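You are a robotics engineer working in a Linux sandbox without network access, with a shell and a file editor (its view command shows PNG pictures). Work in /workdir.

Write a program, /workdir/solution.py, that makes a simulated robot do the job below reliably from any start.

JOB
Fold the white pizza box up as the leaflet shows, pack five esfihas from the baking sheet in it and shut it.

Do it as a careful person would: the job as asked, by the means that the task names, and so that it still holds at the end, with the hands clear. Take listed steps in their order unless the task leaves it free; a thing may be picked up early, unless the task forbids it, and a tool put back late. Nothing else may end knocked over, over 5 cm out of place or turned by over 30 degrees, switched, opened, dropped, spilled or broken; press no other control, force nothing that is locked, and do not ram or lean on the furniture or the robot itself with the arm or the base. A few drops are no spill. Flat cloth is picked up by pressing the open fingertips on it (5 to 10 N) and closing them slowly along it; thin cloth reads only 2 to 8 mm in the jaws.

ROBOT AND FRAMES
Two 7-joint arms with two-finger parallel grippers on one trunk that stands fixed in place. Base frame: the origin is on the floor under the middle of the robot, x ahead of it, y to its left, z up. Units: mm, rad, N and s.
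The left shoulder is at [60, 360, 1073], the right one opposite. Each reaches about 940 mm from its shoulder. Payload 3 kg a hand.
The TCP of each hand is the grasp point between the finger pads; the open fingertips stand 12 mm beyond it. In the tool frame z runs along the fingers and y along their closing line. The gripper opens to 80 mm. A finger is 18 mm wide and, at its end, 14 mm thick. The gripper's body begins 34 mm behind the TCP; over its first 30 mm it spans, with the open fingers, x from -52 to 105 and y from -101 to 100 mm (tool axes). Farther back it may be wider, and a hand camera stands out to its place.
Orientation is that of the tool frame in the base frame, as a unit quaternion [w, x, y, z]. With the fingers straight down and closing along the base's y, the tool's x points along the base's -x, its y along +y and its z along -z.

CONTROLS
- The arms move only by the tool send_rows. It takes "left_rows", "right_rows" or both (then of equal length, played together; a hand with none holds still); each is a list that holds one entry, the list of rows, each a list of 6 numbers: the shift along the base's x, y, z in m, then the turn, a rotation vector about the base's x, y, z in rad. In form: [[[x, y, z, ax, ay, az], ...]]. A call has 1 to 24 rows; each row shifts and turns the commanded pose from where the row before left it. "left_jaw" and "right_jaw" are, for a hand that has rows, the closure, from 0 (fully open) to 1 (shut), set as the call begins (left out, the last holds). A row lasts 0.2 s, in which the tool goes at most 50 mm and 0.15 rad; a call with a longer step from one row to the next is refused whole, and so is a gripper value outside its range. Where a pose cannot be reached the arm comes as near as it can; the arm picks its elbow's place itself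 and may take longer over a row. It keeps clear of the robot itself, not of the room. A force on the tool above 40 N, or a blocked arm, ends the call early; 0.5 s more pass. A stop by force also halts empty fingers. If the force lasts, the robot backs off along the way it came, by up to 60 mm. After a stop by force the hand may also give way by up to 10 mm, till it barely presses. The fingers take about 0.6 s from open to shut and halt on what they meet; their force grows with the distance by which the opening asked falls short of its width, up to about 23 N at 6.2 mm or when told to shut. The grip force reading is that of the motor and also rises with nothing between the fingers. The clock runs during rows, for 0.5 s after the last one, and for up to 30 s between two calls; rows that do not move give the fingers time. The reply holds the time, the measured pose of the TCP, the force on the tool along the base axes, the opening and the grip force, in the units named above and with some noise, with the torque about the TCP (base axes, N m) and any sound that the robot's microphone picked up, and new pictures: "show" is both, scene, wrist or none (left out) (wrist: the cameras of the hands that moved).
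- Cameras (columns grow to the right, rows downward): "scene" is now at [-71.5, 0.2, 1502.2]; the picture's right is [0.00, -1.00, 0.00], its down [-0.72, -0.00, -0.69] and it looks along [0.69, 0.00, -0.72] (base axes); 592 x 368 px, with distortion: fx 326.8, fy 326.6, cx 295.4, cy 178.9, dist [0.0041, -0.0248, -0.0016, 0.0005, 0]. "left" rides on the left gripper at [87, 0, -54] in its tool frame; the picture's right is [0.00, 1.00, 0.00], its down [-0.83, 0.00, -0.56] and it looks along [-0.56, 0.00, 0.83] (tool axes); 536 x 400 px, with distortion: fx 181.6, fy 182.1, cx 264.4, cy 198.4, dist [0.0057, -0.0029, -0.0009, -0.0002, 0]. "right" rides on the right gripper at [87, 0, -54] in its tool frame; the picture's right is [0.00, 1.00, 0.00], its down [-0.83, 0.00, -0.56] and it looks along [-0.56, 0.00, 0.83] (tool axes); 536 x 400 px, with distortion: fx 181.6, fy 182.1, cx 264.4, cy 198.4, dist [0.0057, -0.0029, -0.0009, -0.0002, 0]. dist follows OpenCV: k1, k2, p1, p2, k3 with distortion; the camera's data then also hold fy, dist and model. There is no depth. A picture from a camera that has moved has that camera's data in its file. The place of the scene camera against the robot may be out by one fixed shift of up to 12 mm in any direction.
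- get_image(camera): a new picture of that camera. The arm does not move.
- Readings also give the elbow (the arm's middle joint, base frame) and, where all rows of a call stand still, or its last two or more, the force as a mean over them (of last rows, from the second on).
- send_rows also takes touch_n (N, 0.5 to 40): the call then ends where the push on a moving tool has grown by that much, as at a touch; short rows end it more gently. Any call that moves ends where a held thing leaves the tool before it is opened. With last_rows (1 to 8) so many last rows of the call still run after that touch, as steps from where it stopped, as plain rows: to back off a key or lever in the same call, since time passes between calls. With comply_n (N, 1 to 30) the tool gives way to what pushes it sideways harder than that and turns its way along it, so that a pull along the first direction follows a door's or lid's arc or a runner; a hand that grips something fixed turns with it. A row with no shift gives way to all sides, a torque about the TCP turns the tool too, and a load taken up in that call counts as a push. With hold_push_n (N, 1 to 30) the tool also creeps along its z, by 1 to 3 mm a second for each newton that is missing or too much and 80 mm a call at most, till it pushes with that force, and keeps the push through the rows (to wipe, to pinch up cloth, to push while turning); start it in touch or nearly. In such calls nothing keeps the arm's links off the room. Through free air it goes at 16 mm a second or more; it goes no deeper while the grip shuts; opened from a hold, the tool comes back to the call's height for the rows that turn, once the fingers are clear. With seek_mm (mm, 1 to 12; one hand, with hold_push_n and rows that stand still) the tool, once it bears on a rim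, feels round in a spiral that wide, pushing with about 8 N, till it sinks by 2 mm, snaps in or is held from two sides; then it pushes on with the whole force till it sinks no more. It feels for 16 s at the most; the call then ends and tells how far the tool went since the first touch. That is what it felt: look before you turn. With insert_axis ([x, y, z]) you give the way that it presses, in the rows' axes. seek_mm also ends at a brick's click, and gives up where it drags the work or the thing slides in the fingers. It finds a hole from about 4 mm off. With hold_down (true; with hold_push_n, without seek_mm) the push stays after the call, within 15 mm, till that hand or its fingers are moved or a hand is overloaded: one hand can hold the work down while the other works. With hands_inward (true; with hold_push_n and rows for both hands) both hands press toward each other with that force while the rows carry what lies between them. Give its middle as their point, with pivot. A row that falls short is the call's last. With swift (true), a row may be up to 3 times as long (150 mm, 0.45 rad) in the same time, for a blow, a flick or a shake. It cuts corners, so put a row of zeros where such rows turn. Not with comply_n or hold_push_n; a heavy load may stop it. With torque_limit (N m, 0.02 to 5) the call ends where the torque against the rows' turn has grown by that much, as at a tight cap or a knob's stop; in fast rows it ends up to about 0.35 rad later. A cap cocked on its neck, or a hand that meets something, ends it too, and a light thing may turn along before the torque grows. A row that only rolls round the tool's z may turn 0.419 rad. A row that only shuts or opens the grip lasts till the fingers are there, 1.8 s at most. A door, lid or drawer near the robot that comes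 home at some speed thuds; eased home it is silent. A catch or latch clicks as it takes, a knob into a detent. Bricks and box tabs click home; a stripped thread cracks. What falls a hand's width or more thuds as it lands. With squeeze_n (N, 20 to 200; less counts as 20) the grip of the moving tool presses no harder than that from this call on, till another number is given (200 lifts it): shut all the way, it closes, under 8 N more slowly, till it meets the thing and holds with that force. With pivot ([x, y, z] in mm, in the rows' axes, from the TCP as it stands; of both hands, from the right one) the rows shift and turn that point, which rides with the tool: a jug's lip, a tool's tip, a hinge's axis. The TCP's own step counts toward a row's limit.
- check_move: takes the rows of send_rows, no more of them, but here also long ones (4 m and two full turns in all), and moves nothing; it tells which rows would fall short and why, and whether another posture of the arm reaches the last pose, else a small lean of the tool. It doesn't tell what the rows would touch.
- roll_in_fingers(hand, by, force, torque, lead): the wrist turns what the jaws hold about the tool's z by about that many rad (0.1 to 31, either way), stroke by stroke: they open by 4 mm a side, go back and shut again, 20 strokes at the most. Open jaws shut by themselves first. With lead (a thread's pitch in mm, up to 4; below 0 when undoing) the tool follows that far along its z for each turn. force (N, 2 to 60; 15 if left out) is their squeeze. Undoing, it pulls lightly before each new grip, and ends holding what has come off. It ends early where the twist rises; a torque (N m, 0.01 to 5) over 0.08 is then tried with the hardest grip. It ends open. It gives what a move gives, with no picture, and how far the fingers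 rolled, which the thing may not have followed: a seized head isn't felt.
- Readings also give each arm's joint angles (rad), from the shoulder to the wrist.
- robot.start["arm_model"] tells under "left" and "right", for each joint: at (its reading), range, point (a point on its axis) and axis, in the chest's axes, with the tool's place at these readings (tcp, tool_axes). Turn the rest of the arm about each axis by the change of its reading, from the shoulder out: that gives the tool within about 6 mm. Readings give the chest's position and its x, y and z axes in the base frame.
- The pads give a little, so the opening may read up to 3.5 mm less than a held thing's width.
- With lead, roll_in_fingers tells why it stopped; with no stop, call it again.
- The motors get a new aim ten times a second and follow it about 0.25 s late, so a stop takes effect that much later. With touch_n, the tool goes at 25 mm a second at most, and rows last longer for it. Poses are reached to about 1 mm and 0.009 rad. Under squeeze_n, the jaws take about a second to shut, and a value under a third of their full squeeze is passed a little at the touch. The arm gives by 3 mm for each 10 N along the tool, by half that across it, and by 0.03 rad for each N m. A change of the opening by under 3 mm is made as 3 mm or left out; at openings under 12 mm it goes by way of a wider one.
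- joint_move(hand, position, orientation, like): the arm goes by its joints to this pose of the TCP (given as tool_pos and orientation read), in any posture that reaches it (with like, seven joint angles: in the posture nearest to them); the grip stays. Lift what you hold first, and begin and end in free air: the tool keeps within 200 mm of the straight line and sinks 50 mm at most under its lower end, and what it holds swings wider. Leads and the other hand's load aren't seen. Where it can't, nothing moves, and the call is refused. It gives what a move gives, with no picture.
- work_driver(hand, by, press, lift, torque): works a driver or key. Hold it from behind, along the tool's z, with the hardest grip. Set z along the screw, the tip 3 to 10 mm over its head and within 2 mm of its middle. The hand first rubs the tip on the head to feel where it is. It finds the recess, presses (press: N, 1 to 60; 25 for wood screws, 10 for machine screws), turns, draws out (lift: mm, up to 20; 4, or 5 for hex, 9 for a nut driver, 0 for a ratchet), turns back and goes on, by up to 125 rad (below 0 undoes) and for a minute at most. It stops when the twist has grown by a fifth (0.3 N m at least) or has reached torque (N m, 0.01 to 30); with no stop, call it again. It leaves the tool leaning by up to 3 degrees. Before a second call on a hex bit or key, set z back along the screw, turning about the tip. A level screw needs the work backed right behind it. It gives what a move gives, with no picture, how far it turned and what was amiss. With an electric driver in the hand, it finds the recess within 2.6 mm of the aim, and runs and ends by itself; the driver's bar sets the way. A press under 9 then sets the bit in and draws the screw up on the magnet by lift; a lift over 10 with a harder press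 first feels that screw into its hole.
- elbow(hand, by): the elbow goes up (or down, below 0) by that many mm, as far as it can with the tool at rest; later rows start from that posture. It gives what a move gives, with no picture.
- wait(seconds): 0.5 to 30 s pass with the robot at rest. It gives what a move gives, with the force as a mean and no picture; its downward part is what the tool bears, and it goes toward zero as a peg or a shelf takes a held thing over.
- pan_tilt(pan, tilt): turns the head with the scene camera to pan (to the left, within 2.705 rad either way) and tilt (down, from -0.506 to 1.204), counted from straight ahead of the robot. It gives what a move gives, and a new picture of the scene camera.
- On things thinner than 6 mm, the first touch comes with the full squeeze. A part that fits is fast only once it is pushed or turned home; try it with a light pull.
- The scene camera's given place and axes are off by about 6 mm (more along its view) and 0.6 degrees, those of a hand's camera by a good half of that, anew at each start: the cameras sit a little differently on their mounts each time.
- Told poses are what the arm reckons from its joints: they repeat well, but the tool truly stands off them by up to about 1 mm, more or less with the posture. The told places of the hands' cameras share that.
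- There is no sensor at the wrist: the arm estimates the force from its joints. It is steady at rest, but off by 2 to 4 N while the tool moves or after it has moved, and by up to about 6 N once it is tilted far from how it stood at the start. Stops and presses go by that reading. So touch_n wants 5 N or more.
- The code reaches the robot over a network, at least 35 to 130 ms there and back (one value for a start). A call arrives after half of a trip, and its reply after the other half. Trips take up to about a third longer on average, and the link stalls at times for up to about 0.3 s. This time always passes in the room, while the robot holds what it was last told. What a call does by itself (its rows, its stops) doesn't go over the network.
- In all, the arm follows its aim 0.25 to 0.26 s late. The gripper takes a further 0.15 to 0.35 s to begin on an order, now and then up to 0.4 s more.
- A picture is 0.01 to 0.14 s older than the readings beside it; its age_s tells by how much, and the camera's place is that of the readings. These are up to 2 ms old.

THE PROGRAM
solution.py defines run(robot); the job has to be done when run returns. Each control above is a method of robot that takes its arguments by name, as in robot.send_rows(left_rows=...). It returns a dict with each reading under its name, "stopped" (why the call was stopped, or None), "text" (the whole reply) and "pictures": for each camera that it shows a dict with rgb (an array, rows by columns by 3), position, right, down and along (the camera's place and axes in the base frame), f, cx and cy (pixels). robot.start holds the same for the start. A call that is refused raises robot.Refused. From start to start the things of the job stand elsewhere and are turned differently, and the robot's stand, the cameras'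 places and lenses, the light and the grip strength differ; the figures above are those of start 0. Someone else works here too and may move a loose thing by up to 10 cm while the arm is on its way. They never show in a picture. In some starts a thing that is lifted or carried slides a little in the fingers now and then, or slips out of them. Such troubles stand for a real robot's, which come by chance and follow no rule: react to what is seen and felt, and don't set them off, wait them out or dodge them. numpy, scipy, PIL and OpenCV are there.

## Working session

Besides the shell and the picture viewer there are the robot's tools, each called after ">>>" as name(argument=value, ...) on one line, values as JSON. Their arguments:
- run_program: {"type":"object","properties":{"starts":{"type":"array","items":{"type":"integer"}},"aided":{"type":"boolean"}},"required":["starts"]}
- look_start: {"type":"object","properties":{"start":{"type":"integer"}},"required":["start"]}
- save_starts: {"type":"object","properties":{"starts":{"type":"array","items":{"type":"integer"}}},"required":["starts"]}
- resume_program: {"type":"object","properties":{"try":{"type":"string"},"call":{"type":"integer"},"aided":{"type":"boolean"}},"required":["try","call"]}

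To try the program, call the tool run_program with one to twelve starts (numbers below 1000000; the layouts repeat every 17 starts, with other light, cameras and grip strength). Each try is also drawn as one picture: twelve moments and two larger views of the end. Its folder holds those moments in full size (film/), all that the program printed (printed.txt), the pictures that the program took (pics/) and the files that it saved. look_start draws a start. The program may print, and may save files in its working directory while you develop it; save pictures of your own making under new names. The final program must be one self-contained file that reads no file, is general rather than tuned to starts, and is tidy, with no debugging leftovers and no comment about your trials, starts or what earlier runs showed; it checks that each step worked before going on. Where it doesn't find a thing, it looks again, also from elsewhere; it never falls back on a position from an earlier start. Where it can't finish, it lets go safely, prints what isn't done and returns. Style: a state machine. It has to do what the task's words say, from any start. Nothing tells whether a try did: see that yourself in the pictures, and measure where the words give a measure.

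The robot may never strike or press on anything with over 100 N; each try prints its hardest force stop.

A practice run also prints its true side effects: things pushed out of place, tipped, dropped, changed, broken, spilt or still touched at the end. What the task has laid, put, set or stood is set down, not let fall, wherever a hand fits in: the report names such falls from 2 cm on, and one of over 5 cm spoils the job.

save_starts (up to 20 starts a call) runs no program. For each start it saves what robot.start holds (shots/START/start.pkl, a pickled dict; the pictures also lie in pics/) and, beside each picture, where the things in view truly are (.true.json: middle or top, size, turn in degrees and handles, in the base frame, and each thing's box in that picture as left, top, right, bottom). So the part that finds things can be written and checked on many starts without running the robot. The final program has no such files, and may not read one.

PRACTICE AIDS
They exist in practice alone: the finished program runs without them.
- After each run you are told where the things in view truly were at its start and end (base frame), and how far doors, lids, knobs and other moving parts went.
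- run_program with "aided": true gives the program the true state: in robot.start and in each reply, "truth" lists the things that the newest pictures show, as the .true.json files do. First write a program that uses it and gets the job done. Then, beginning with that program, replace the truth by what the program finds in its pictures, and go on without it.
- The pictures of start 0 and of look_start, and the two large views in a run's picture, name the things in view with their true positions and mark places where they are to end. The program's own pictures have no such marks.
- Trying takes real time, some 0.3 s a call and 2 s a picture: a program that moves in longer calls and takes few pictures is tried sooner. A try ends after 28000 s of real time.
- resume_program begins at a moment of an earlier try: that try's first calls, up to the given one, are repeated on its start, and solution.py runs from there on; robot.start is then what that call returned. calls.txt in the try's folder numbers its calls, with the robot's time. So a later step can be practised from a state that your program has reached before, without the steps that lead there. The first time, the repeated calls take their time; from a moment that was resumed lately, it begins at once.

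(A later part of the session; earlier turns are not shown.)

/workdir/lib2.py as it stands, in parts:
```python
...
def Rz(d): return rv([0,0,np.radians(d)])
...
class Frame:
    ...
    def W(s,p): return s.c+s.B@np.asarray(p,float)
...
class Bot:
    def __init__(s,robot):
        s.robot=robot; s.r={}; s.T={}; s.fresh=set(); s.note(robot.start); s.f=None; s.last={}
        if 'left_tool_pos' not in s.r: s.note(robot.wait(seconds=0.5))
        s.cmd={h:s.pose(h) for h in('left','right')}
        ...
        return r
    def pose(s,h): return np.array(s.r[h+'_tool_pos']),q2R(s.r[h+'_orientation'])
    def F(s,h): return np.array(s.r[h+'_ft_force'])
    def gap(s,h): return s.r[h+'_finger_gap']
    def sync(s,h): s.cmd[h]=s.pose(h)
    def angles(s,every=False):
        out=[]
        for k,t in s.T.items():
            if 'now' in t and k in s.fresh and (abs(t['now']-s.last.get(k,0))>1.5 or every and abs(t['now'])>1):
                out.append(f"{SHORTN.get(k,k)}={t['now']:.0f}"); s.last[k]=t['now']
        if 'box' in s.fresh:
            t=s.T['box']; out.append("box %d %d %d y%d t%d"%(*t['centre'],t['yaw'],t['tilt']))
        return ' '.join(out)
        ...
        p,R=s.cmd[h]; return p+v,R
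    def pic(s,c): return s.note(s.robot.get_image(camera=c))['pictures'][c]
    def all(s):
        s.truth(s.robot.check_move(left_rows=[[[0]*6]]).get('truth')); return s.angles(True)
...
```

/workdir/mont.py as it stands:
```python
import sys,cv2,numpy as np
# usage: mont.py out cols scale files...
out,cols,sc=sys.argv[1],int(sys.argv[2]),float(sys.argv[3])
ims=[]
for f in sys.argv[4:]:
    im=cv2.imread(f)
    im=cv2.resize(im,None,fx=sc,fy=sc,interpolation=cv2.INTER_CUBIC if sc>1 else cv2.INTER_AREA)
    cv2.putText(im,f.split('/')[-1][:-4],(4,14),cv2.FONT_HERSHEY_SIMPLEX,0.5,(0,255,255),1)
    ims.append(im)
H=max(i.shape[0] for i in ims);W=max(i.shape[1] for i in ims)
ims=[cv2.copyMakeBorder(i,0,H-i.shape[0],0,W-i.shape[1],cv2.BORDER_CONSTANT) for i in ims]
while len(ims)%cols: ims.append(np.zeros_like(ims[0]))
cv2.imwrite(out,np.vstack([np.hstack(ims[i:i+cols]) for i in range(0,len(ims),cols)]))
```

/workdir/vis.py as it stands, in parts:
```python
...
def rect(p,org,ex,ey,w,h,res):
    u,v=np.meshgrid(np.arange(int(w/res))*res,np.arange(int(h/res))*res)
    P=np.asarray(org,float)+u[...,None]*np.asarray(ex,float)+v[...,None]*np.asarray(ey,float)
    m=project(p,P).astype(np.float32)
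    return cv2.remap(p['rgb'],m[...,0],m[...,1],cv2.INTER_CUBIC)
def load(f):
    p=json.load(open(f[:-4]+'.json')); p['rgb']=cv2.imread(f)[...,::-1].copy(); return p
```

>>> run_program(starts=[13], aided=true)

```text
start 13: the program ran to its end; ended at 56 s after 47 calls; force stops 0; side effects: none; picture: runs/065_start13/film.png
truly, at the start (base frame, mm): white pizza box middle [590.0, 247.0, 741.0], turned -6.0 degrees; esfiha middle [684.0, -195.0, 753.0], turned 75.0 degrees; white pizza box inside top [590.0, 249.0, 743.0], turned -6.0 degrees; esfiha middle [604.0, -242.0, 753.0], turned 5.0 degrees; esfiha middle [589.0, -78.0, 753.0], turned -75.0 degrees; esfiha middle [596.0, -160.0, 753.0], turned 145.0 degrees; esfiha middle [676.0, -110.0, 753.0], turned -145.0 degrees; white pizza box back wall middle [603.0, 369.0, 741.0], turned to -0.0 degrees (shut 90.0, open 0.0); white pizza box left side middle [473.0, 260.0, 741.0], turned to 0.0 degrees (shut 90.0, open 0.0); baking sheet middle [638.0, -156.0, 745.0], turned 5.0 degrees; white pizza box right side middle [706.0, 234.0, 741.0], turned to 0.0 degrees (shut 90.0, open 0.0); white pizza box left back ear middle [487.0, 381.0, 741.0], turned to 0.0 degrees (shut 90.0, open 0.0); white pizza box front wall middle [576.0, 126.0, 741.0], turned to -0.0 degrees (shut 90.0, open 0.0); white pizza box right back ear middle [719.0, 355.0, 741.0], turned to 0.0 degrees (shut 90.0, open 0.0); white pizza box wall top middle [573.0, 102.0, 741.0], turned to 0.0 degrees (shut 90.0, open 0.0); white pizza box left front ear middle [460.0, 137.0, 741.0], turned to 0.0 degrees (shut 90.0, open 0.0)
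truly, at the end (base frame, mm): white pizza box middle [590.0, 247.0, 741.0], turned -6.0 degrees; esfiha middle [684.0, -190.0, 753.0], turned 77.0 degrees; white pizza box inside top [590.0, 249.0, 743.0], turned -6.0 degrees; esfiha middle [603.0, -242.0, 753.0], turned 3.0 degrees; esfiha middle [590.0, -77.0, 753.0], turned -76.0 degrees; esfiha middle [597.0, -160.0, 753.0], turned 146.0 degrees; esfiha middle [676.0, -110.0, 753.0], turned -145.0 degrees; baking sheet middle [639.0, -151.0, 745.0], turned 5.0 degrees; white pizza box inner wall middle [571.0, 79.0, 741.0], turned to 0.0 degrees (shut 90.0, open 0.0); white pizza box right front ear middle [692.0, 111.0, 741.0], turned to 0.0 degrees (shut 90.0, open 0.0); leaflet middle [929.0, -68.0, 873.0], turned -101.0 degrees; white pizza box wall top middle [573.0, 102.0, 741.0], turned to 0.0 degrees (shut 90.0, open 0.0); white pizza box front wall middle [576.0, 126.0, 741.0], turned to -0.0 degrees (shut 90.0, open 0.0); white pizza box back wall middle [603.0, 369.0, 741.0], turned to -0.0 degrees (shut 90.0, open 0.0); white pizza box left side middle [473.0, 260.0, 741.0], turned to 0.0 degrees (shut 90.0, open 0.0); white pizza box left front ear middle [460.0, 137.0, 741.0], turned to 0.0 degrees (shut 90.0, open 0.0)
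truly, parts that move: white pizza box back wall turns from 90 (shut) to 0 (open) degrees: -0 at the start, -0 to -0 on the way, -0 at the end; white pizza box left side turns from 90 (shut) to 0 (open) degrees: 0 at the start, 0 to 0 on the way, 0 at the end; white pizza box right side turns from 90 (shut) to 0 (open) degrees: 0 at the start, 0 to 0 on the way, 0 at the end; white pizza box left back ear turns from 90 (shut) to 0 (open) degrees: 0 at the start, 0 to 0 on the way, 0 at the end; white pizza box front wall turns from 90 (shut) to 0 (open) degrees: -0 at the start, -0 to -0 on the way, -0 at the end; white pizza box right back ear turns from 90 (shut) to 0 (open) degrees: 0 at the start, 0 to 0 on the way, 0 at the end; white pizza box wall top turns from 90 (shut) to 0 (open) degrees: 0 at the start, 0 to 0 on the way, 0 at the end; white pizza box left front ear turns from 90 (shut) to 0 (open) degrees: 0 at the start, 0 to 0 on the way, 0 at the end
[([684.0, -195.0, 753.0], 75.0), ([604.0, -242.0, 753.0], 5.0), ([589.0, -78.0, 753.0], -75.0), ([596.0, -160.0, 753.0], 145.0), ([676.0, -110.0, 753.0], -145.0)]
51 gap 51.1 0.1 [-0.1  0.3 -0.3]
  up gap 51.1 0.0 [-1.2  1.1 -0.5] {'name': 'esfiha', 'centre': [684.0, -195.0, 753.0], 'size': [52.0, 51.0, 18.0], 'yaw': 76.0, 'tilt': 0, 'foot_top_z': [744.0, 762.0]}
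[]
49.5 gap 50.7 3.6 [ 2.9 -3.6 -0.4]
  up gap 50.7 3.2 [ 3.8 -0.8 -8. ] {'name': 'esfiha', 'centre': [603.0, -242.0, 780.0], 'size': [52.0, 51.0, 18.0], 'yaw': 3.0, 'tilt': 1, 'foot_top_z': [770.0, 789.0]}
[]
48 gap 49.5 6.4 [ 0.1  0.7 -0.1]
  up gap 49.5 6.3 [ 1.3  0.  -2.2] {'name': 'esfiha', 'centre': [589.0, -77.0, 783.0], 'size': [52.0, 51.0, 18.0], 'yaw': -76.0, 'tilt': 0, 'foot_top_z': [774.0, 792.0]}
[]
46 gap 49.5 13.2 [ 0.   0.  -0.2]
  up gap 49.5 12.7 [ 1.7 -3.  -1.6] {'name': 'esfiha', 'centre': [598.0, -160.0, 783.0], 'size': [52.0, 51.0, 18.0], 'yaw': 146.0, 'tilt': 0, 'foot_top_z': [774.0, 792.0]}
[]
43 gap 49.1 19.4 [ 0.  -0.3  0. ]
  up gap 49.1 19.8 [-0.9  1.4 -0.2] {'name': 'esfiha', 'centre': [676.0, -110.0, 783.0], 'size': [52.0, 51.0, 18.0], 'yaw': -145.0, 'tilt': 0, 'foot_top_z': [774.0, 792.0]}
[]
```

```bash
cd /workdir
ls runs/065_start13/pics; python3 mont.py tmp/m.png 2 1.3 $(ls runs/065_start13/pics/*.png | sed -n '1p;3p;6p;7p')
```

```text
000_left.json
000_left.png
000_right.json
000_right.png
000_scene.json
000_scene.png
002_right.json
002_right.png
008_right.json
008_right.png
019_right.json
019_right.png
030_right.json
030_right.png
041_right.json
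041_right.png
047_right.json
047_right.png
053_right.json
053_right.png
```

View /workdir/tmp/m.png

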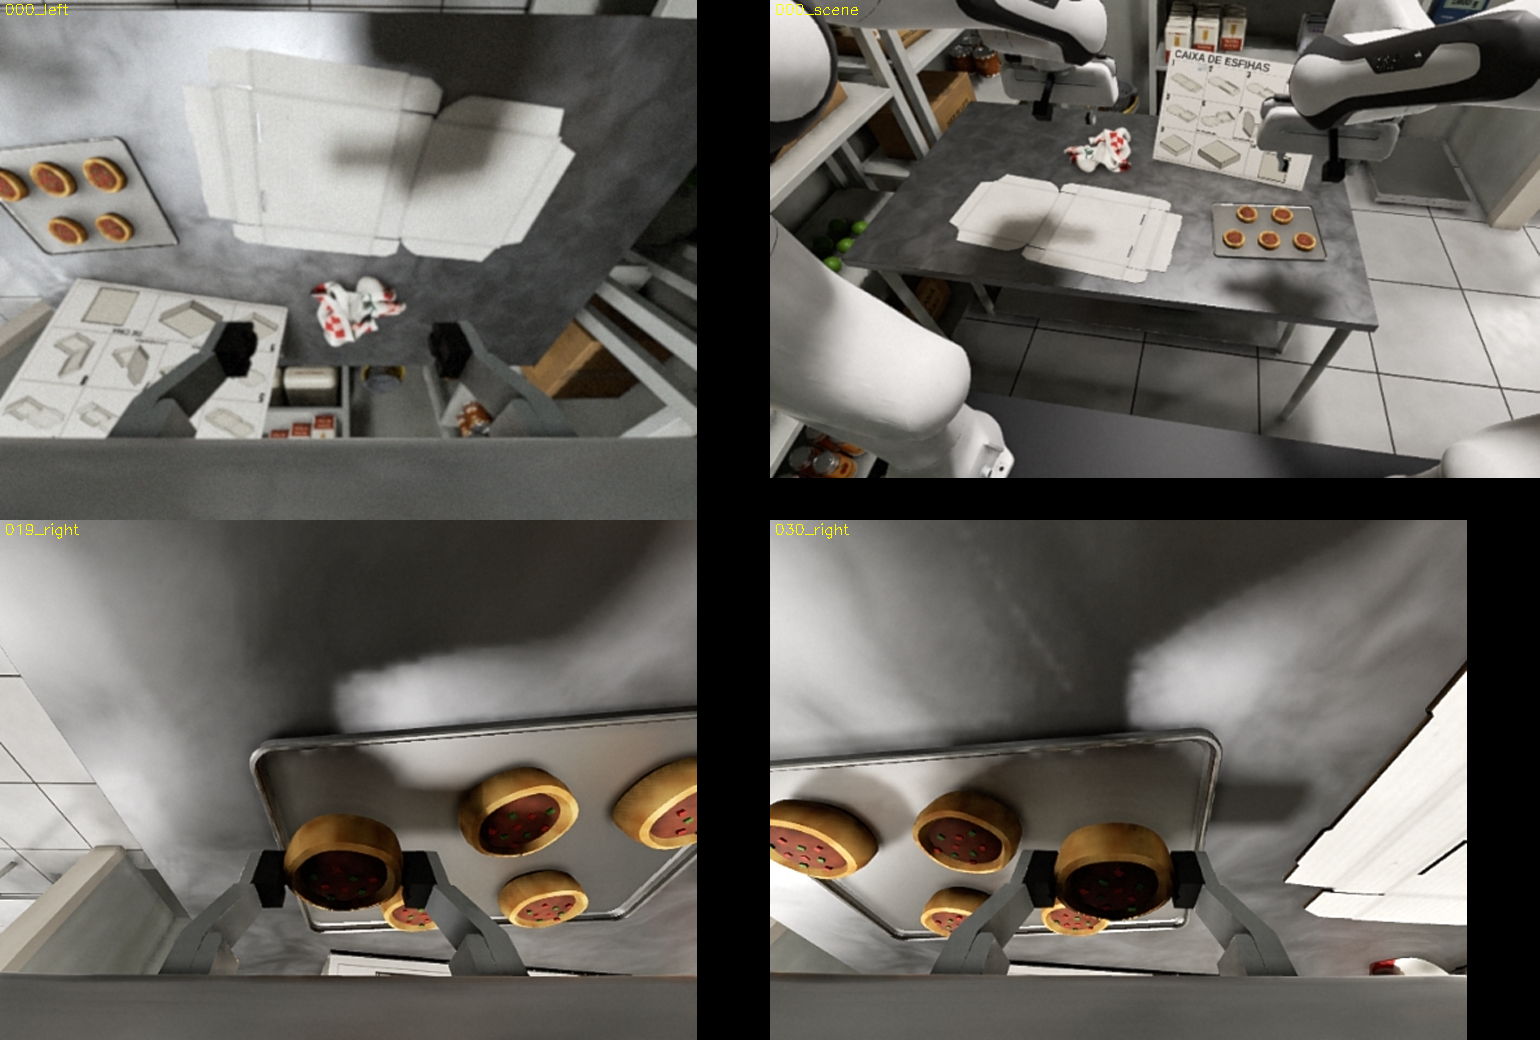

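```bash
mkdir -p /workdir/src; cd /workdir; python3 - <<'E'
import cv2,numpy as np,pickle,vis,json
from lib2 import *
# rectified flat blank from the sharpest start pictures
out=[]
for n,c in ((12,'left'),(3,'left')):
    s=pickle.load(open(f'shots/{n}/start.pkl','rb')); p=s['pictures'][c]
    t=[q for q in json.load(open(f'shots/{n}/pics/000_scene.true.json'))['things'] if q['name']=='white pizza box'][0]
    f=Frame((*t['centre'][:2],742.7),Rz(t['yaw']))
    im=vis.rect(p,f.W((-150,-205,0)),f.B@Y,f.B@X,590,300,0.4)
    for y in range(-200,380,50): cv2.line(im,(int((y+205)/.4),0),(int((y+205)/.4),12),(255,0,0)); cv2.putText(im,str(y),(int((y+205)/.4),24),0,.4,(255,255,0))
    for x in range(-100,101,50): cv2.line(im,(0,int((x+150)/.4)),(12,int((x+150)/.4)),(255,0,0))
    out.append(im)
cv2.imwrite('tmp/m.png',np.vstack(out)[...,::-1])
print(s['pictures']['left'].keys(), s['pictures']['left'].get('model'))
E
```

```text
dict_keys(['position', 'right', 'down', 'along', 'f', 'cx', 'cy', 'fy', 'dist', 'model', 'age_s', 'rgb']) radial
```

View /workdir/tmp/m.png

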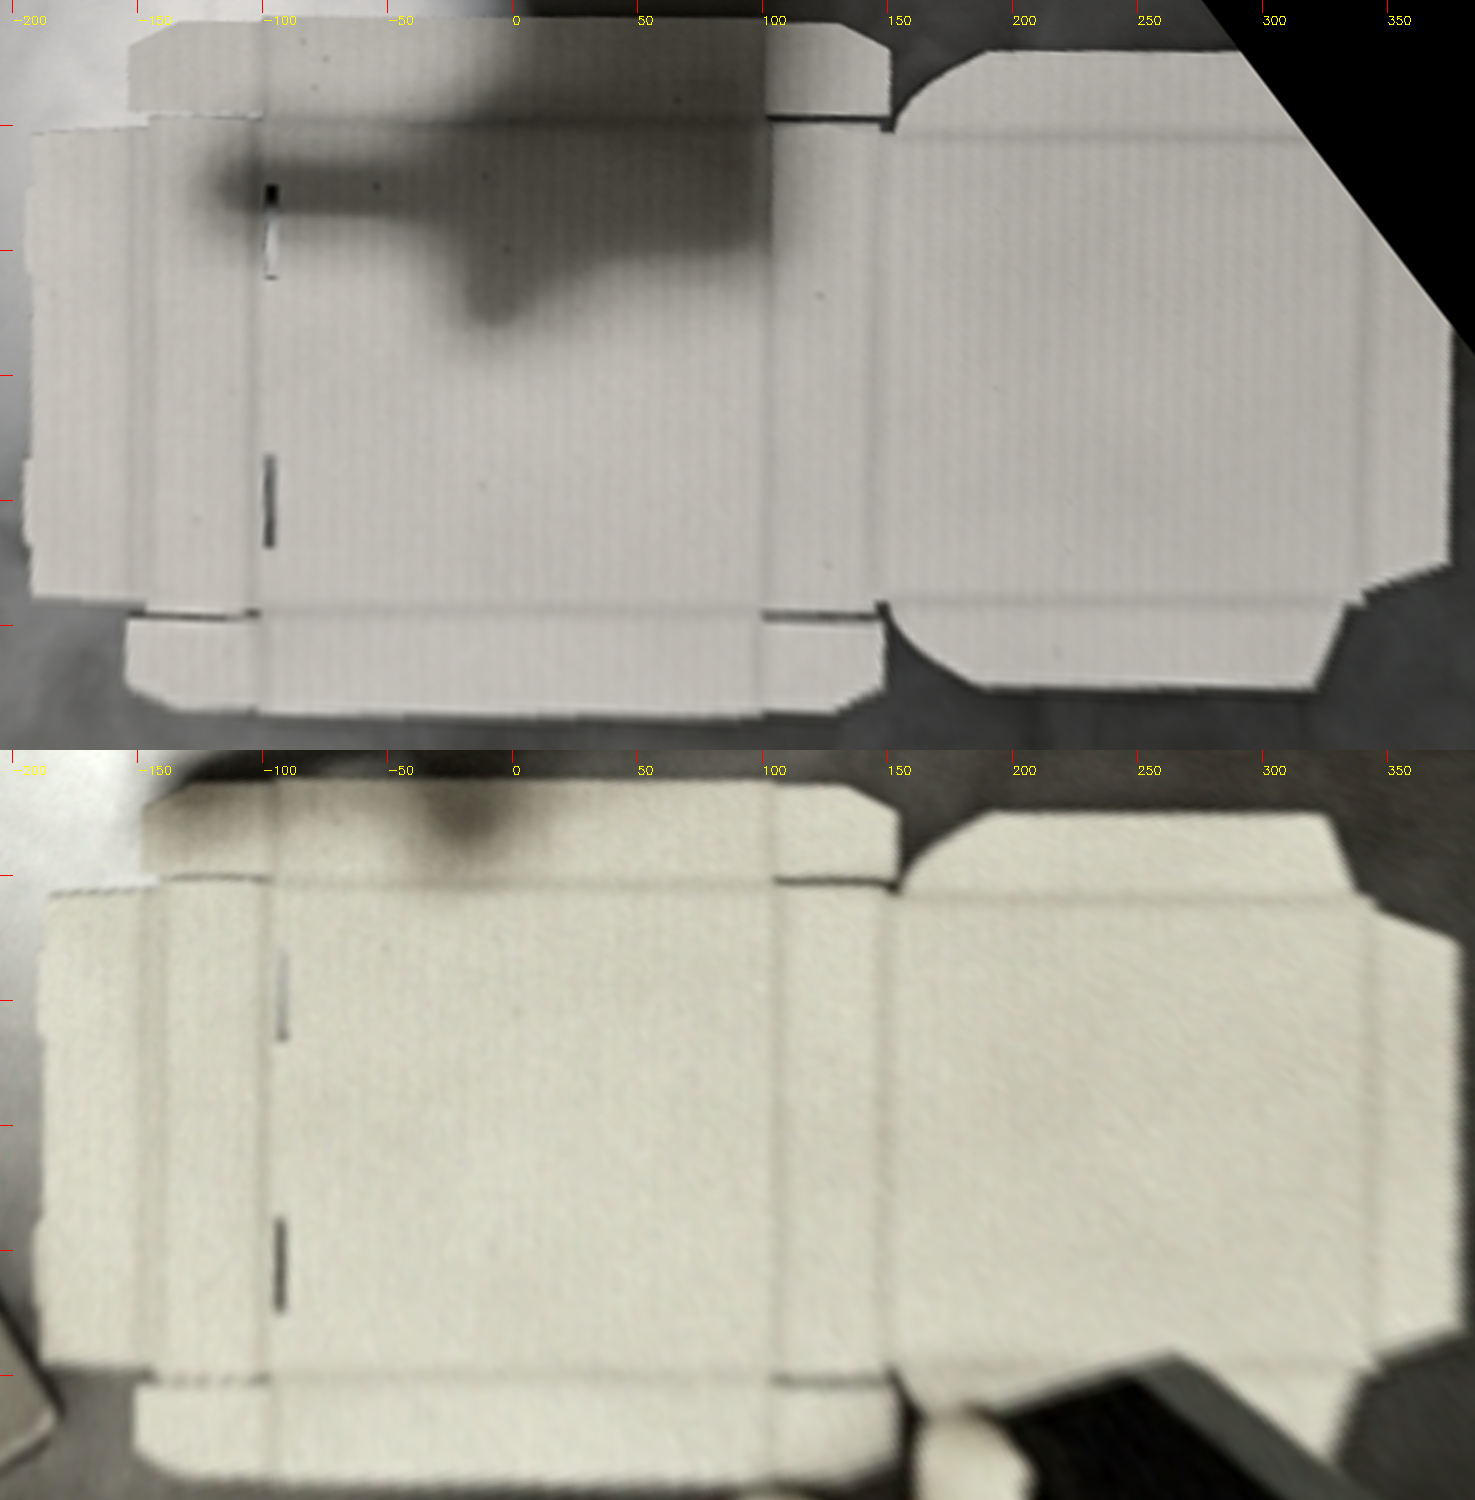

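```bash
cd /workdir; cat > src/a_geom.py <<'E'
"""Fold the pizza box as the leaflet shows, pack the esfihas in it and shut it.

Lengths are in mm, angles in degrees, forces in N. The box's frame lies under the middle of its
base, with y towards the lid and x towards the side that is far from the robot.
"""
from collections import Counter

import cv2
import numpy as np
from scipy.spatial.transform import Rotation

# ---------------------------------------------------------------------------------------------
# Geometry

X, Y, Z = np.eye(3)
LEFT, RIGHT = 'left', 'right'


def vec(*values):
    return np.array(values, float)


def sind(angle):
    return np.sin(np.radians(angle))


def cosd(angle):
    return np.cos(np.radians(angle))


def wrapped(angle):
    return (angle + 180) % 360 - 180


def turn(axis, angle):
    cross = np.array([[0, -axis[2], axis[1]], [axis[2], 0, -axis[0]], [-axis[1], axis[0], 0]])
    return np.eye(3) + sind(angle) * cross + (1 - cosd(angle)) * cross @ cross


def rotation_vector(matrix):
    return Rotation.from_matrix(matrix).as_rotvec()


def unit(vectors):
    return vectors / (np.linalg.norm(vectors, axis=-1, keepdims=True) + 1e-9)


def hand_down(camera, lean_x=0, lean_y=0):
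    """A hand that points down, its camera on that heading, its top leaning to +x and +y."""
    return turn(X, -lean_y) @ turn(Y, lean_x) @ turn(Z, camera - 180) @ np.diag([-1.0, 1, -1])


class Frame:
    """A place and a set of axes in the robot's base frame."""

    def __init__(self, origin, axes):
        self.origin, self.axes = np.array(origin, float), axes

    @classmethod
    def level(cls, x, y, z, yaw):
        return cls((x, y, z), turn(Z, yaw))

    @property
    def yaw(self):
        return np.degrees(np.arctan2(self.axes[1, 0], self.axes[0, 0]))

    def world(self, points):
        return self.origin + np.asarray(points, float) @ self.axes.T

    def local(self, points):
        return (np.asarray(points, float) - self.origin) @ self.axes

    def sub(self, point, axes=np.eye(3)):
        return Frame(self.world(point), self.axes @ axes)

    def turned(self, pivot, axis, angle):
        return self.sub(pivot, turn(axis, angle)).sub(-vec(*pivot))

    def towards(self, other, share):
        swing = Rotation.from_rotvec(share * rotation_vector(other.axes @ self.axes.T))
        return Frame(self.origin + share * (other.origin - self.origin),
                     swing.as_matrix() @ self.axes)

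    def tip(self, point, axes, spot=(0, 0, 12)):
        """The hand's pose that brings `spot` of the tool (the fingertips) to a local point."""
        return Frame(self.world(point) - self.axes @ axes @ vec(*spot), self.axes @ axes)

    def shifted(self, shift):
        return Frame(self.origin + shift, self.axes)

E
cat > src/b_model.py <<'E'

# ---------------------------------------------------------------------------------------------
# The box: panels of card that turn about creases

CARD = 2.7
HALF_X, HALF_Y, WALL = 96.4, 101.6, 41.3
LID_HALF, LID_LENGTH, FLAP_WIDTH = 91.8, 192.1, 32


def mirrored(outline):
    return [(-x, y) for x, y in reversed(outline)]


def symmetric(half):
    return half + mirrored(half)


def both_sides(name, parent, crease, away, outline):
    """The far panel as given and its mirror image on the near side."""
    return {
        name.format('far'): (parent.format('far'), crease, away, outline),
        name.format('near'): (parent.format('near'), (-crease[0], crease[1]),
                              (-away[0], away[1]), mirrored(outline)),
    }


# name: (parent, a point on the crease, direction away from the crease, outline when flat)
PANELS = {
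    'base': (None, None, None, symmetric([(96.4, -101.6), (96.4, 101.6)])),
    **both_sides('{} side', 'base', (96.4, 0), (1, 0),
                 [(96.4, -98.3), (137.5, -98.3), (137.5, 98.3), (96.4, 98.3)]),
    **both_sides('{} front ear', '{} side', (0, -98.3), (0, -1),
                 [(99, -98.3), (99, -151), (125, -151), (135, -131), (135, -98.3)]),
    **both_sides('{} back ear', '{} side', (0, 98.3), (0, 1),
                 [(99, 98.3), (135, 98.3), (135, 128), (125, 147), (99, 147)]),
    'front wall': ('base', (0, -101.6), (0, -1), symmetric([(96.4, -142.8), (96.4, -101.6)])),
    'wall top': ('front wall', (0, -142.8), (0, -1), symmetric([(90.5, -149.4), (90.5, -142.8)])),
    'inner wall': ('wall top', (0, -149.4), (0, -1), symmetric(
        [(35, -188), (35, -191), (71, -191), (71, -188), (90.5, -188), (90.5, -149.4)])),
    'back wall': ('base', (0, 101.6), (0, 1), symmetric([(96.4, 101.6), (96.4, 142.9)])),
    'lid': ('back wall', (0, 142.9), (0, 1), symmetric([(91.8, 142.9), (91.8, 335)])),
    **both_sides('{} wing', 'lid', (91.8, 0), (1, 0),
                 [(91.8, 149), (104, 155), (114, 165), (124, 185), (124, 316), (91.8, 329)]),
    'flap': ('lid', (0, 335), (0, 1), symmetric([(87, 335), (75, 367)])),
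}
CREASES = list(PANELS)[1:]


def edge_points(outline, spacing):
    """Points along a counter-clockwise outline, and its direction at each of them."""
    points, tangents = [], []
    corners = np.array([(x, y, 0.0) for x, y in outline])
    for start, end in zip(corners, np.roll(corners, -1, axis=0)):
        count = int(np.linalg.norm(end - start) / spacing + 0.3)
        points += [start + (end - start) * (i + 0.5) / count for i in range(count)]
        tangents += [unit(end - start)] * count
    return np.array(points), np.array(tangents)


class BoxModel:
    """Tells which edges of the box a camera sees. A state gives its pose and crease angles."""

    def __init__(self):
        self.chart = np.zeros((1200, 600), np.uint8)
        points, tangents, panels = [], [], []
        for number, (_, _, _, outline) in enumerate(PANELS.values()):
            corners = np.rint((np.array(outline) + (150, 210)) * 2).astype(np.int32)
            cv2.fillPoly(self.chart, [corners], number + 1)
            along, tangent = edge_points(outline, 7)
            points.append(along + Z * CARD / 2)
            tangents.append(tangent)
            panels += [number] * len(along)
        self.points, self.tangents = np.vstack(points), np.vstack(tangents)
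        self.panel = np.array(panels)
        self.outward = np.cross(self.tangents, Z)
        self.is_crease = self.panel_at(self.points + 1.2 * self.outward) >= 0

    def panel_at(self, flat_points):
        cells = np.rint(np.clip((flat_points[..., :2] + (150, 210)) * 2, 0, (599, 1199)))
        return self.chart[cells[..., 1].astype(int), cells[..., 0].astype(int)].astype(int) - 1

    @staticmethod
    def frames(state):
        """For each panel, the frame that takes its points from the flat blank to the room."""
        base = Frame.level(state['x'], state['y'], state['z'], state['yaw'])
        frames = {'base': base.sub((0, 0, 0), turn(X, state['pitch']) @ turn(Y, state['roll']))}
        for name in CREASES:
            parent, crease, away, _ = PANELS[name]
            frames[name] = frames[parent].turned((*crease, CARD / 2), (away[1], -away[0], 0),
                                                 state[name])
        return frames

    def placed(self, state):
        """Edge points, their tangents and their panels' normals, in the room."""
        frames = self.frames(state).values()
        origins = np.array([frame.origin for frame in frames])[self.panel]
        axes = np.array([frame.axes for frame in frames])[self.panel]
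        return (origins + np.einsum('nij,nj->ni', axes, self.points),
                np.einsum('nij,nj->ni', axes, self.tangents), axes[:, :, 2])

    def first_hit(self, state, eye, rays, skip):
        """How far along each ray the nearest panel lies, but for the panels to skip."""
        nearest = np.full(len(rays), np.inf)
        for number, frame in enumerate(self.frames(state).values()):
            start, way = frame.local(eye), rays @ frame.axes
            reach = (CARD / 2 - start[2]) / (way[:, 2] + 1e-9)
            hit = self.panel_at(start + reach[:, None] * way) == number
            nearest = np.where(hit & (reach > 0) & (skip != number),
                               np.minimum(nearest, reach), nearest)
        return nearest

    def seen(self, state, view):
        """The edge points that show as a step from card to darker, and which face they bound."""
        points, tangents, normals = self.placed(state)
        eye = view.camera().origin
        facing = np.sum(unit(eye - points) * normals, axis=1)
        face = np.sign(facing)
        points = points + normals * face[:, None] * CARD / 2
        rays, distance = unit(points - eye), np.linalg.norm(points - eye, axis=1)
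        shown = (np.abs(facing) > 0.14) & view.shows(points)
        shown &= self.first_hit(state, eye, rays, self.panel) > distance - 2
        beside = unit(rays + 0.016 * face[:, None] * unit(np.cross(rays, tangents)))
        shown &= ~self.is_crease | np.isinf(self.first_hit(state, eye, beside, -1))
        return np.flatnonzero(shown), face[shown]

    def edges(self, placed, index, face):
        """Those points on their faces, with tangents that have the card on their left."""
        points, tangents, normals = (values[index] for values in placed)
        return points + normals * face[:, None] * CARD / 2, tangents * face[:, None]


BOX = BoxModel()

E
cat > src/c_vision.py <<'E'

# ---------------------------------------------------------------------------------------------
# Pictures

BINS = 16


class View:
    """A picture, its camera, and the parts of the robot that stood in its way."""

    def __init__(self, name, picture, mounts, blockers):
        self.name, self.picture, self.mounts, self.blockers = name, picture, mounts, blockers
        self.rgb = np.asarray(picture['rgb'])
        self.size = np.array(self.rgb.shape[1::-1])
        self.told = Frame(picture['position'],
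                          np.array([picture['right'], picture['down'], picture['along']]).T)
        self.focal = vec(picture['f'], picture.get('fy', picture['f']))
        self.middle = vec(picture['cx'], picture['cy'])
        self.distortion = vec(*picture.get('dist', [0] * 5))
        grey = cv2.GaussianBlur(self.rgb.astype(np.float32).mean(axis=2), (0, 0), 0.8)
        self.slope = np.dstack([cv2.Scharr(grey, -1, 1, 0), cv2.Scharr(grey, -1, 0, 1)]) / 32
        self.level = cv2.GaussianBlur(grey, (0, 0), 2.5) + 20
        self.maps = {}

    def camera(self):
        """The camera's frame, corrected by what is known of how it sits on its mount."""
        error = [self.mounts[self.name, i] for i in range(6)]
        return self.told.sub(error[:3], turn(X, error[3]) @ turn(Y, error[4]) @ turn(Z, error[5]))

    def project(self, points):
        local = self.camera().local(points)
        depth = np.maximum(local[..., 2], 1e-3)
        x, y = np.clip(local[..., 0] / depth, -2, 2), np.clip(local[..., 1] / depth, -2, 2)
        k1, k2, p1, p2, k3 = self.distortion
        r2 = np.minimum(x * x + y * y, 4)
        radial = 1 + r2 * (k1 + r2 * (k2 + r2 * k3))
        return self.middle + self.focal * np.stack(
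            [x * radial + 2 * p1 * x * y + p2 * (r2 + 2 * x * x),
             y * radial + 2 * p2 * x * y + p1 * (r2 + 2 * y * y)], axis=-1)

    def project_edges(self, points, tangents):
        """Pixels of edge points, and the direction in the picture towards their left."""
        pixels = self.project(points)
        along = unit(self.project(points + tangents) - pixels)
        return pixels, np.stack([along[..., 1], -along[..., 0]], axis=-1)

    def inside(self, pixels):
        return np.all((pixels > 4) & (pixels < self.size - 5), axis=-1)

    def shows(self, points):
        """Which points are in the picture and not hidden by the robot."""
        shown = self.inside(self.project(points))
        eye = self.camera().origin
        rays, distance = unit(points - eye), np.linalg.norm(points - eye, axis=-1)
        for ball, radius in self.blockers:
            ahead = np.clip(rays @ (ball - eye), 0, distance)
            shown &= np.sum((ball - eye) ** 2) - ahead * (2 * rays @ (ball - eye) - ahead) > radius ** 2
        return shown

    @staticmethod
    def sample(image, pixels):
        flat = pixels.reshape(len(pixels), -1, 2).astype(np.float32)
        values = cv2.remap(image, flat, None, cv2.INTER_LINEAR, borderMode=cv2.BORDER_REPLICATE)
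        return values.reshape(pixels.shape[:-1] + image.shape[2:])

    def edge_map(self, spread):
        """Edge strength (0 to 1) by direction, row and column, widened by `spread` pixels."""
        if spread not in self.maps:
            strength = np.clip((np.linalg.norm(self.slope, axis=2) / self.level - 0.02) / 0.05, 0, 1)
            direction = np.degrees(np.arctan2(self.slope[..., 1], self.slope[..., 0]))
            disc = cv2.getStructuringElement(cv2.MORPH_ELLIPSE, (2 * spread + 1,) * 2)
            self.maps[spread] = np.array([
                cv2.dilate(strength * (np.abs(wrapped(direction - 360 * i / BINS)) < 20), disc)
                for i in range(BINS)])
        return self.maps[spread]

    def edge_score(self, points, tangents, tolerance, either_way=False):
        """Edge strength within about `tolerance` mm of each point; zero outside the picture."""
        distance = np.linalg.norm(points.reshape(-1, 3)[::7].mean(axis=0) - self.told.origin)
        strengths = self.edge_map(int(min(tolerance * self.focal[0] / distance, 8)))
        pixels, inward = self.project_edges(points, tangents)
        way = np.rint(np.arctan2(inward[..., 1], inward[..., 0]) * BINS / (2 * np.pi)).astype(int)
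        column, row = np.moveaxis(np.rint(np.clip(pixels, 0, self.size - 1)).astype(int), -1, 0)
        score = strengths[way % BINS, row, column]
        if either_way:
            score = np.maximum(score, strengths[(way + BINS // 2) % BINS, row, column])
        return score * self.inside(pixels)

    def nearest_steps(self, pixels, inward, reach):
        """For each pixel, the offset along `inward` to the likeliest step up, and its strength."""
        offsets = np.arange(-1.5 * reach - 1, 1.5 * reach + 1.1, 0.5)
        along = inward[:, ::-1] * (1, -1)
        grid = (pixels[:, None, None] + offsets[None, :, None, None] * inward[:, None, None]
                + vec(-1.2, 0, 1.2)[None, None, :, None] * along[:, None, None])
        slope = self.sample(self.slope, grid).mean(axis=2)
        rise = np.einsum('noi,ni->no', slope, inward)
        aslant = np.abs(np.einsum('noi,ni->no', slope, along))
        level = self.sample(self.level, grid[:, :, 1])
        strength = np.clip(((rise - aslant) / level - 0.012) / 0.06, 0, 1)[:, 1:-1]
        before, at, after = rise[:, :-2], rise[:, 1:-1], rise[:, 2:]
        strength *= (at >= before) & (at > after)
        best = np.argmax(strength * np.exp(-0.5 * (offsets[1:-1] / reach) ** 2), axis=1)
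        pick = np.arange(len(best)), best
        between = 0.25 * (after - before)[pick] / np.maximum((2 * at - before - after)[pick], 1e-6)
        return offsets[1:-1][best] + np.clip(between, -0.25, 0.25), strength[pick]


def place_outline(outlines, places, tolerance, keep, either_way=False):
    """The `keep` places (x, y, z, yaw) where outlines lie best on the edges in their views."""
    scores = np.zeros(len(places))
    for yaw in np.unique(places[:, 3]):
        chosen, axes = places[:, 3] == yaw, turn(Z, yaw)
        for view, points, tangents in outlines:
            scores[chosen] += view.edge_score(places[chosen, None, :3] + points @ axes.T,
                                              tangents @ axes.T, tolerance, either_way).sum(axis=1)
    best = []
    for _ in range(keep):
        best.append(places[np.argmax(scores)])
        near = np.linalg.norm(places[:, :2] - best[-1][:2], axis=1) < 2.5 * tolerance
        scores[near & (np.abs(wrapped(places[:, 3] - best[-1][3])) < 9)] = -1
    return best


def grid_of(*ranges):
    return np.stack(np.meshgrid(*ranges), axis=-1).reshape(-1, len(ranges))


def around(middle, reach, step):
    return middle + step * np.arange(-int(reach / step), int(reach / step) + 1)


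def fit_box(state, views, doubts, reach=4.0):
    """Draws the model onto the edges in the views.

    `doubts` names what may change, with how far off it may be: entries of the state, or of the
    cameras' mounts, which are corrected in place.
    """
    state, mounts = dict(state), views[0].mounts
    homes = [state if name in state else mounts for name in doubts]
    sigma = vec(*doubts.values())
    prior = vec(*[home[name] for home, name in zip(homes, doubts)])

    def misses(values):
        for home, name, value in zip(homes, doubts, values):
            home[name] = value
        placed = BOX.placed(state)
        return np.concatenate([
            np.sum((view.project(BOX.edges(placed, *seen)[0]) - target) * inward, axis=1)
            for view, seen, target, inward, _ in matches])

    values = prior.copy()
    for width in np.geomspace(reach, 1.2, 5):
        matches = []
        for view in views:
            seen = BOX.seen(state, view)
            if len(seen[0]):
                pixels, inward = view.project_edges(*BOX.edges(BOX.placed(state), *seen))
                offset, strength = view.nearest_steps(pixels, inward, width)
                matches.append((view, seen, pixels + offset[:, None] * inward, inward, strength))
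        if not matches:
            break
        strength = np.concatenate([match[-1] for match in matches])
        miss = misses(values)
        slopes = np.array([misses(values + 0.01 * step) - miss for step in np.eye(len(values))]).T
        slopes /= 0.01
        change = np.zeros(len(values))
        for scale in np.geomspace(width, 0.4 * width, 6):
            weight = strength / (1 + ((miss + slopes @ change) / scale) ** 2) ** 2
            change = -np.linalg.solve(slopes.T * weight @ slopes + np.diag(sigma ** -2),
                                      slopes.T * weight @ miss + (values - prior) / sigma ** 2)
        values = values + change
        misses(values)
    return state


def support(state, views):
    """For each panel: how many of its edge points are in sight, and how many lie on an edge."""
    shown, found = np.zeros((2, len(PANELS)))
    for view in views:
        index, face = BOX.seen(state, view)
        if len(index):
            pixels, inward = view.project_edges(*BOX.edges(BOX.placed(state), index, face))
            offset, strength = view.nearest_steps(pixels, inward, 1.0)
            np.add.at(shown, BOX.panel[index], 1)
            np.add.at(found, BOX.panel[index], np.minimum(2 * strength, 1) * (np.abs(offset) < 1.3))
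    return shown, found


def merit(state, views):
    shown, found = support(state, views)
    return found.sum() - 0.35 * shown.sum()


def agreement(state, views):
    shown, found = support(state, views)
    return found.sum() / max(shown.sum(), 60)


PLACE = {'x': 20, 'y': 20, 'yaw': 8}


def search_box(state, views, reach, swing, doubts):
    """Finds the box within `reach` mm and `swing` degrees of where the state has it."""
    base = Frame.level(state['x'], state['y'], state['z'], state['yaw'])
    outlines = []
    for view in views:
        points, tangents = BOX.edges(BOX.placed(state), *BOX.seen(state, view))
        if len(points) > 10:
            outlines.append((view, base.local(points[::3]), tangents[::3] @ base.axes))
    step = np.clip(reach / 8, 4, 12)
    places = grid_of(around(state['x'], reach, step), around(state['y'], reach, step),
                     [state['z']], around(state['yaw'], swing, step / 3))
    fits = [fit_box({**state, 'x': x, 'y': y, 'yaw': yaw}, views, doubts)
            for x, y, _, yaw in place_outline(outlines, places, 0.7 * step, 4)]
    return max(fits, key=lambda fit: merit(fit, views))

E
cat > tv.py <<'E'
# offline helpers
import pickle,json,time,sys
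exec(''.join(open(f'/workdir/src/{n}.py').read() for n in('a_geom','b_model','c_vision')))
np.set_printoptions(precision=1,suppress=True,linewidth=200)
def hand_frame(r,h):
    q=r[h+'_orientation']; return Frame(r[h+'_tool_pos'],Rotation.from_quat([*q[1:],q[0]]).as_matrix())
def blockers(r,cam):
    balls=[]
    for h in (LEFT,RIGHT):
        f=hand_frame(r,h); g=r[h+'_finger_gap']/2; wrist=f.world((0,0,-215)); el=vec(*r[h+'_elbow'])
        rods=[(f.world((0,s*(g+7),3)),f.world((0,s*(g+14),-34)),15) for s in(1,-1)]+[(f.world((0,-80,-66)),f.world((0,80,-66)),46)]
        if cam!=h: rods+=[(f.world((0,0,-100)),wrist,60),(f.world((40,0,-70)),f.world((90,0,-60)),28),(wrist,el,85),(el,vec(60,360 if h==LEFT else -360,1073),85)]
        for a,b,rad in rods: balls+=[(p,rad) for p in np.linspace(a,b,int(np.linalg.norm(b-a)/rad*1.5)+2)]
    return balls
def flat(x,y,yaw,z=740.): return dict(x=x,y=y,z=z,yaw=yaw,pitch=0.,roll=0.,**{n:0. for n in CREASES})
def overlay(v,state,k=2):
    im=cv2.resize(v.rgb[...,::-1],None,fx=k,fy=k,interpolation=cv2.INTER_CUBIC).copy()
    i,f=BOX.seen(state,v)
    if len(i):
        px,n=v.project_edges(*BOX.edges(BOX.placed(state),i,f)); o,s=v.nearest_steps(px,n,1.0)
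        for p,oo,ss in zip(px,o,s): cv2.circle(im,tuple(np.rint((p+.5)*k-.5).astype(int).tolist()),1,(0,200,0) if ss>.25 and abs(oo)<1.3 else (0,0,255),-1)
    return im
def tile(ims,cols):
    h=max(i.shape[0] for i in ims); w=max(i.shape[1] for i in ims); out=np.zeros((h*-(-len(ims)//cols),w*cols,3),np.uint8)
    for k,i in enumerate(ims): out[k//cols*h:k//cols*h+i.shape[0],k%cols*w:k%cols*w+i.shape[1]]=i
    return out
def start(n):
    s=pickle.load(open(f'/workdir/shots/{n}/start.pkl','rb')); m=Counter()
    T=[t for c in('scene','left','right') for t in json.load(open(f'/workdir/shots/{n}/pics/000_{c}.true.json'))['things']]
    return s,[View(c,s['pictures'][c],m,blockers(s,c)) for c in('scene','left','right')],T
E
cat > t1.py <<'E'
from tv import *
ims=[]
for n in range(17):
    s,V,T=start(n); t=[q for q in T if q['name']=='white pizza box'][0]; t0=time.time()
    st=search_box(flat(650,200,0),V[:1],260,100,PLACE); t1=time.time()
    a=agreement(st,V[:1]); e0=vec(st['x']-t['centre'][0],st['y']-t['centre'][1],st['yaw']-t['yaw'])
    D={**PLACE,**{(c,i):(6 if c=='scene' else 3.3)/1.7 if i<3 else (.6 if c=='scene' else .35)/1.7 for c in('scene','left','right') for i in range(6)}}
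    st=fit_box(st,V,{k:v*(1 if k in PLACE else 5) for k,v in D.items()},8)
    print(n,e0,'%.2f'%a,vec(st['x']-t['centre'][0],st['y']-t['centre'][1],st['yaw']-t['yaw']),[round(agreement(st,[v]),2) for v in V],'%.1f %.1f'%(t1-t0,time.time()-t1))
    if n in(1,7): ims+=[overlay(v,st,1.5) for v in V[:2]]
cv2.imwrite('tmp/m.png',tile(ims,2))
E
python3 t1.py
```

```text
0 [13.7  4.8  0.3] 0.49 [ 0.7 -3.8 -0.4] [np.float64(0.88), np.float64(0.76), np.float64(0.85)] 6.2 0.7
1 [11.1  6.   0.6] 0.51 [-4.6  9.2  0.7] [np.float64(0.73), np.float64(0.68), np.float64(0.78)] 5.6 0.8
2 [6.3 6.9 1. ] 0.67 [-1.  -2.1  0.5] [np.float64(0.81), np.float64(0.87), np.float64(0.94)] 5.1 0.6
3 [ 3.2  6.9 -0.5] 0.65 [-6.5 -0.2 -0.1] [np.float64(0.87), np.float64(0.85), np.float64(0.87)] 4.5 0.5
4 [-9.1 -8.   0.6] 0.78 [-3.8 -3.2 -0.4] [np.float64(0.77), np.float64(0.78), np.float64(0.88)] 4.0 0.6
5 [ 0.3 -4.6  0.9] 0.82 [-2.7 -3.3  0.4] [np.float64(0.82), np.float64(0.77), np.float64(0.96)] 4.3 0.6
6 [ 6.5 -2.4  0. ] 0.69 [-4.3 -4.   0.5] [np.float64(0.89), np.float64(0.81), np.float64(0.95)] 4.2 0.5
7 [10.  13.4 -0. ] 0.62 [ 4.4 -1.7 -0.3] [np.float64(0.82), np.float64(0.7), np.float64(0.86)] 4.6 0.9
8 [-2.7  1.5  0.7] 0.77 [-3.4 -5.6 -0.1] [np.float64(0.8), np.float64(0.68), np.float64(0.81)] 5.6 0.9
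9 [ -0.7 -16.9  -0.6] 0.81 [-2.6 -7.3  0.3] [np.float64(0.81), np.float64(0.74), np.float64(0.94)] 5.3 0.7
10 [21.9  3.4  0.7] 0.49 [ 1.6 -1.2  0.5] [np.float64(0.86), np.float64(0.84), np.float64(0.95)] 4.7 0.8
11 [-0.5  5.7  0.5] 0.81 [-1.8 -0.8  0.2] [np.float64(0.82), np.float64(0.69), np.float64(0.91)] 5.4 0.7
12 [ 7.   1.5 -0.2] 0.67 [-3.6 -2.9 -0.2] [np.float64(0.86), np.float64(0.8), np.float64(0.92)] 5.1 0.9
13 [9.9 9.4 0.5] 0.57 [ 2.7 -2.2 -0.6] [np.float64(0.85), np.float64(0.73), np.float64(0.97)] 4.7 0.6
14 [21.6  7.1  0.5] 0.45 [ 0.7 -1.2  0.2] [np.float64(0.83), np.float64(0.79), np.float64(0.94)] 5.6 0.9
15 [15.7 -0.7 -0.8] 0.55 [-0.2 -1.5 -0.3] [np.float64(0.82), np.float64(0.81), np.float64(0.95)] 5.0 0.6
16 [-1.2  6.5  0.4] 0.71 [-1.  -1.8  0.5] [np.float64(0.83), np.float64(0.79), np.float64(0.97)] 4.7 0.5
```

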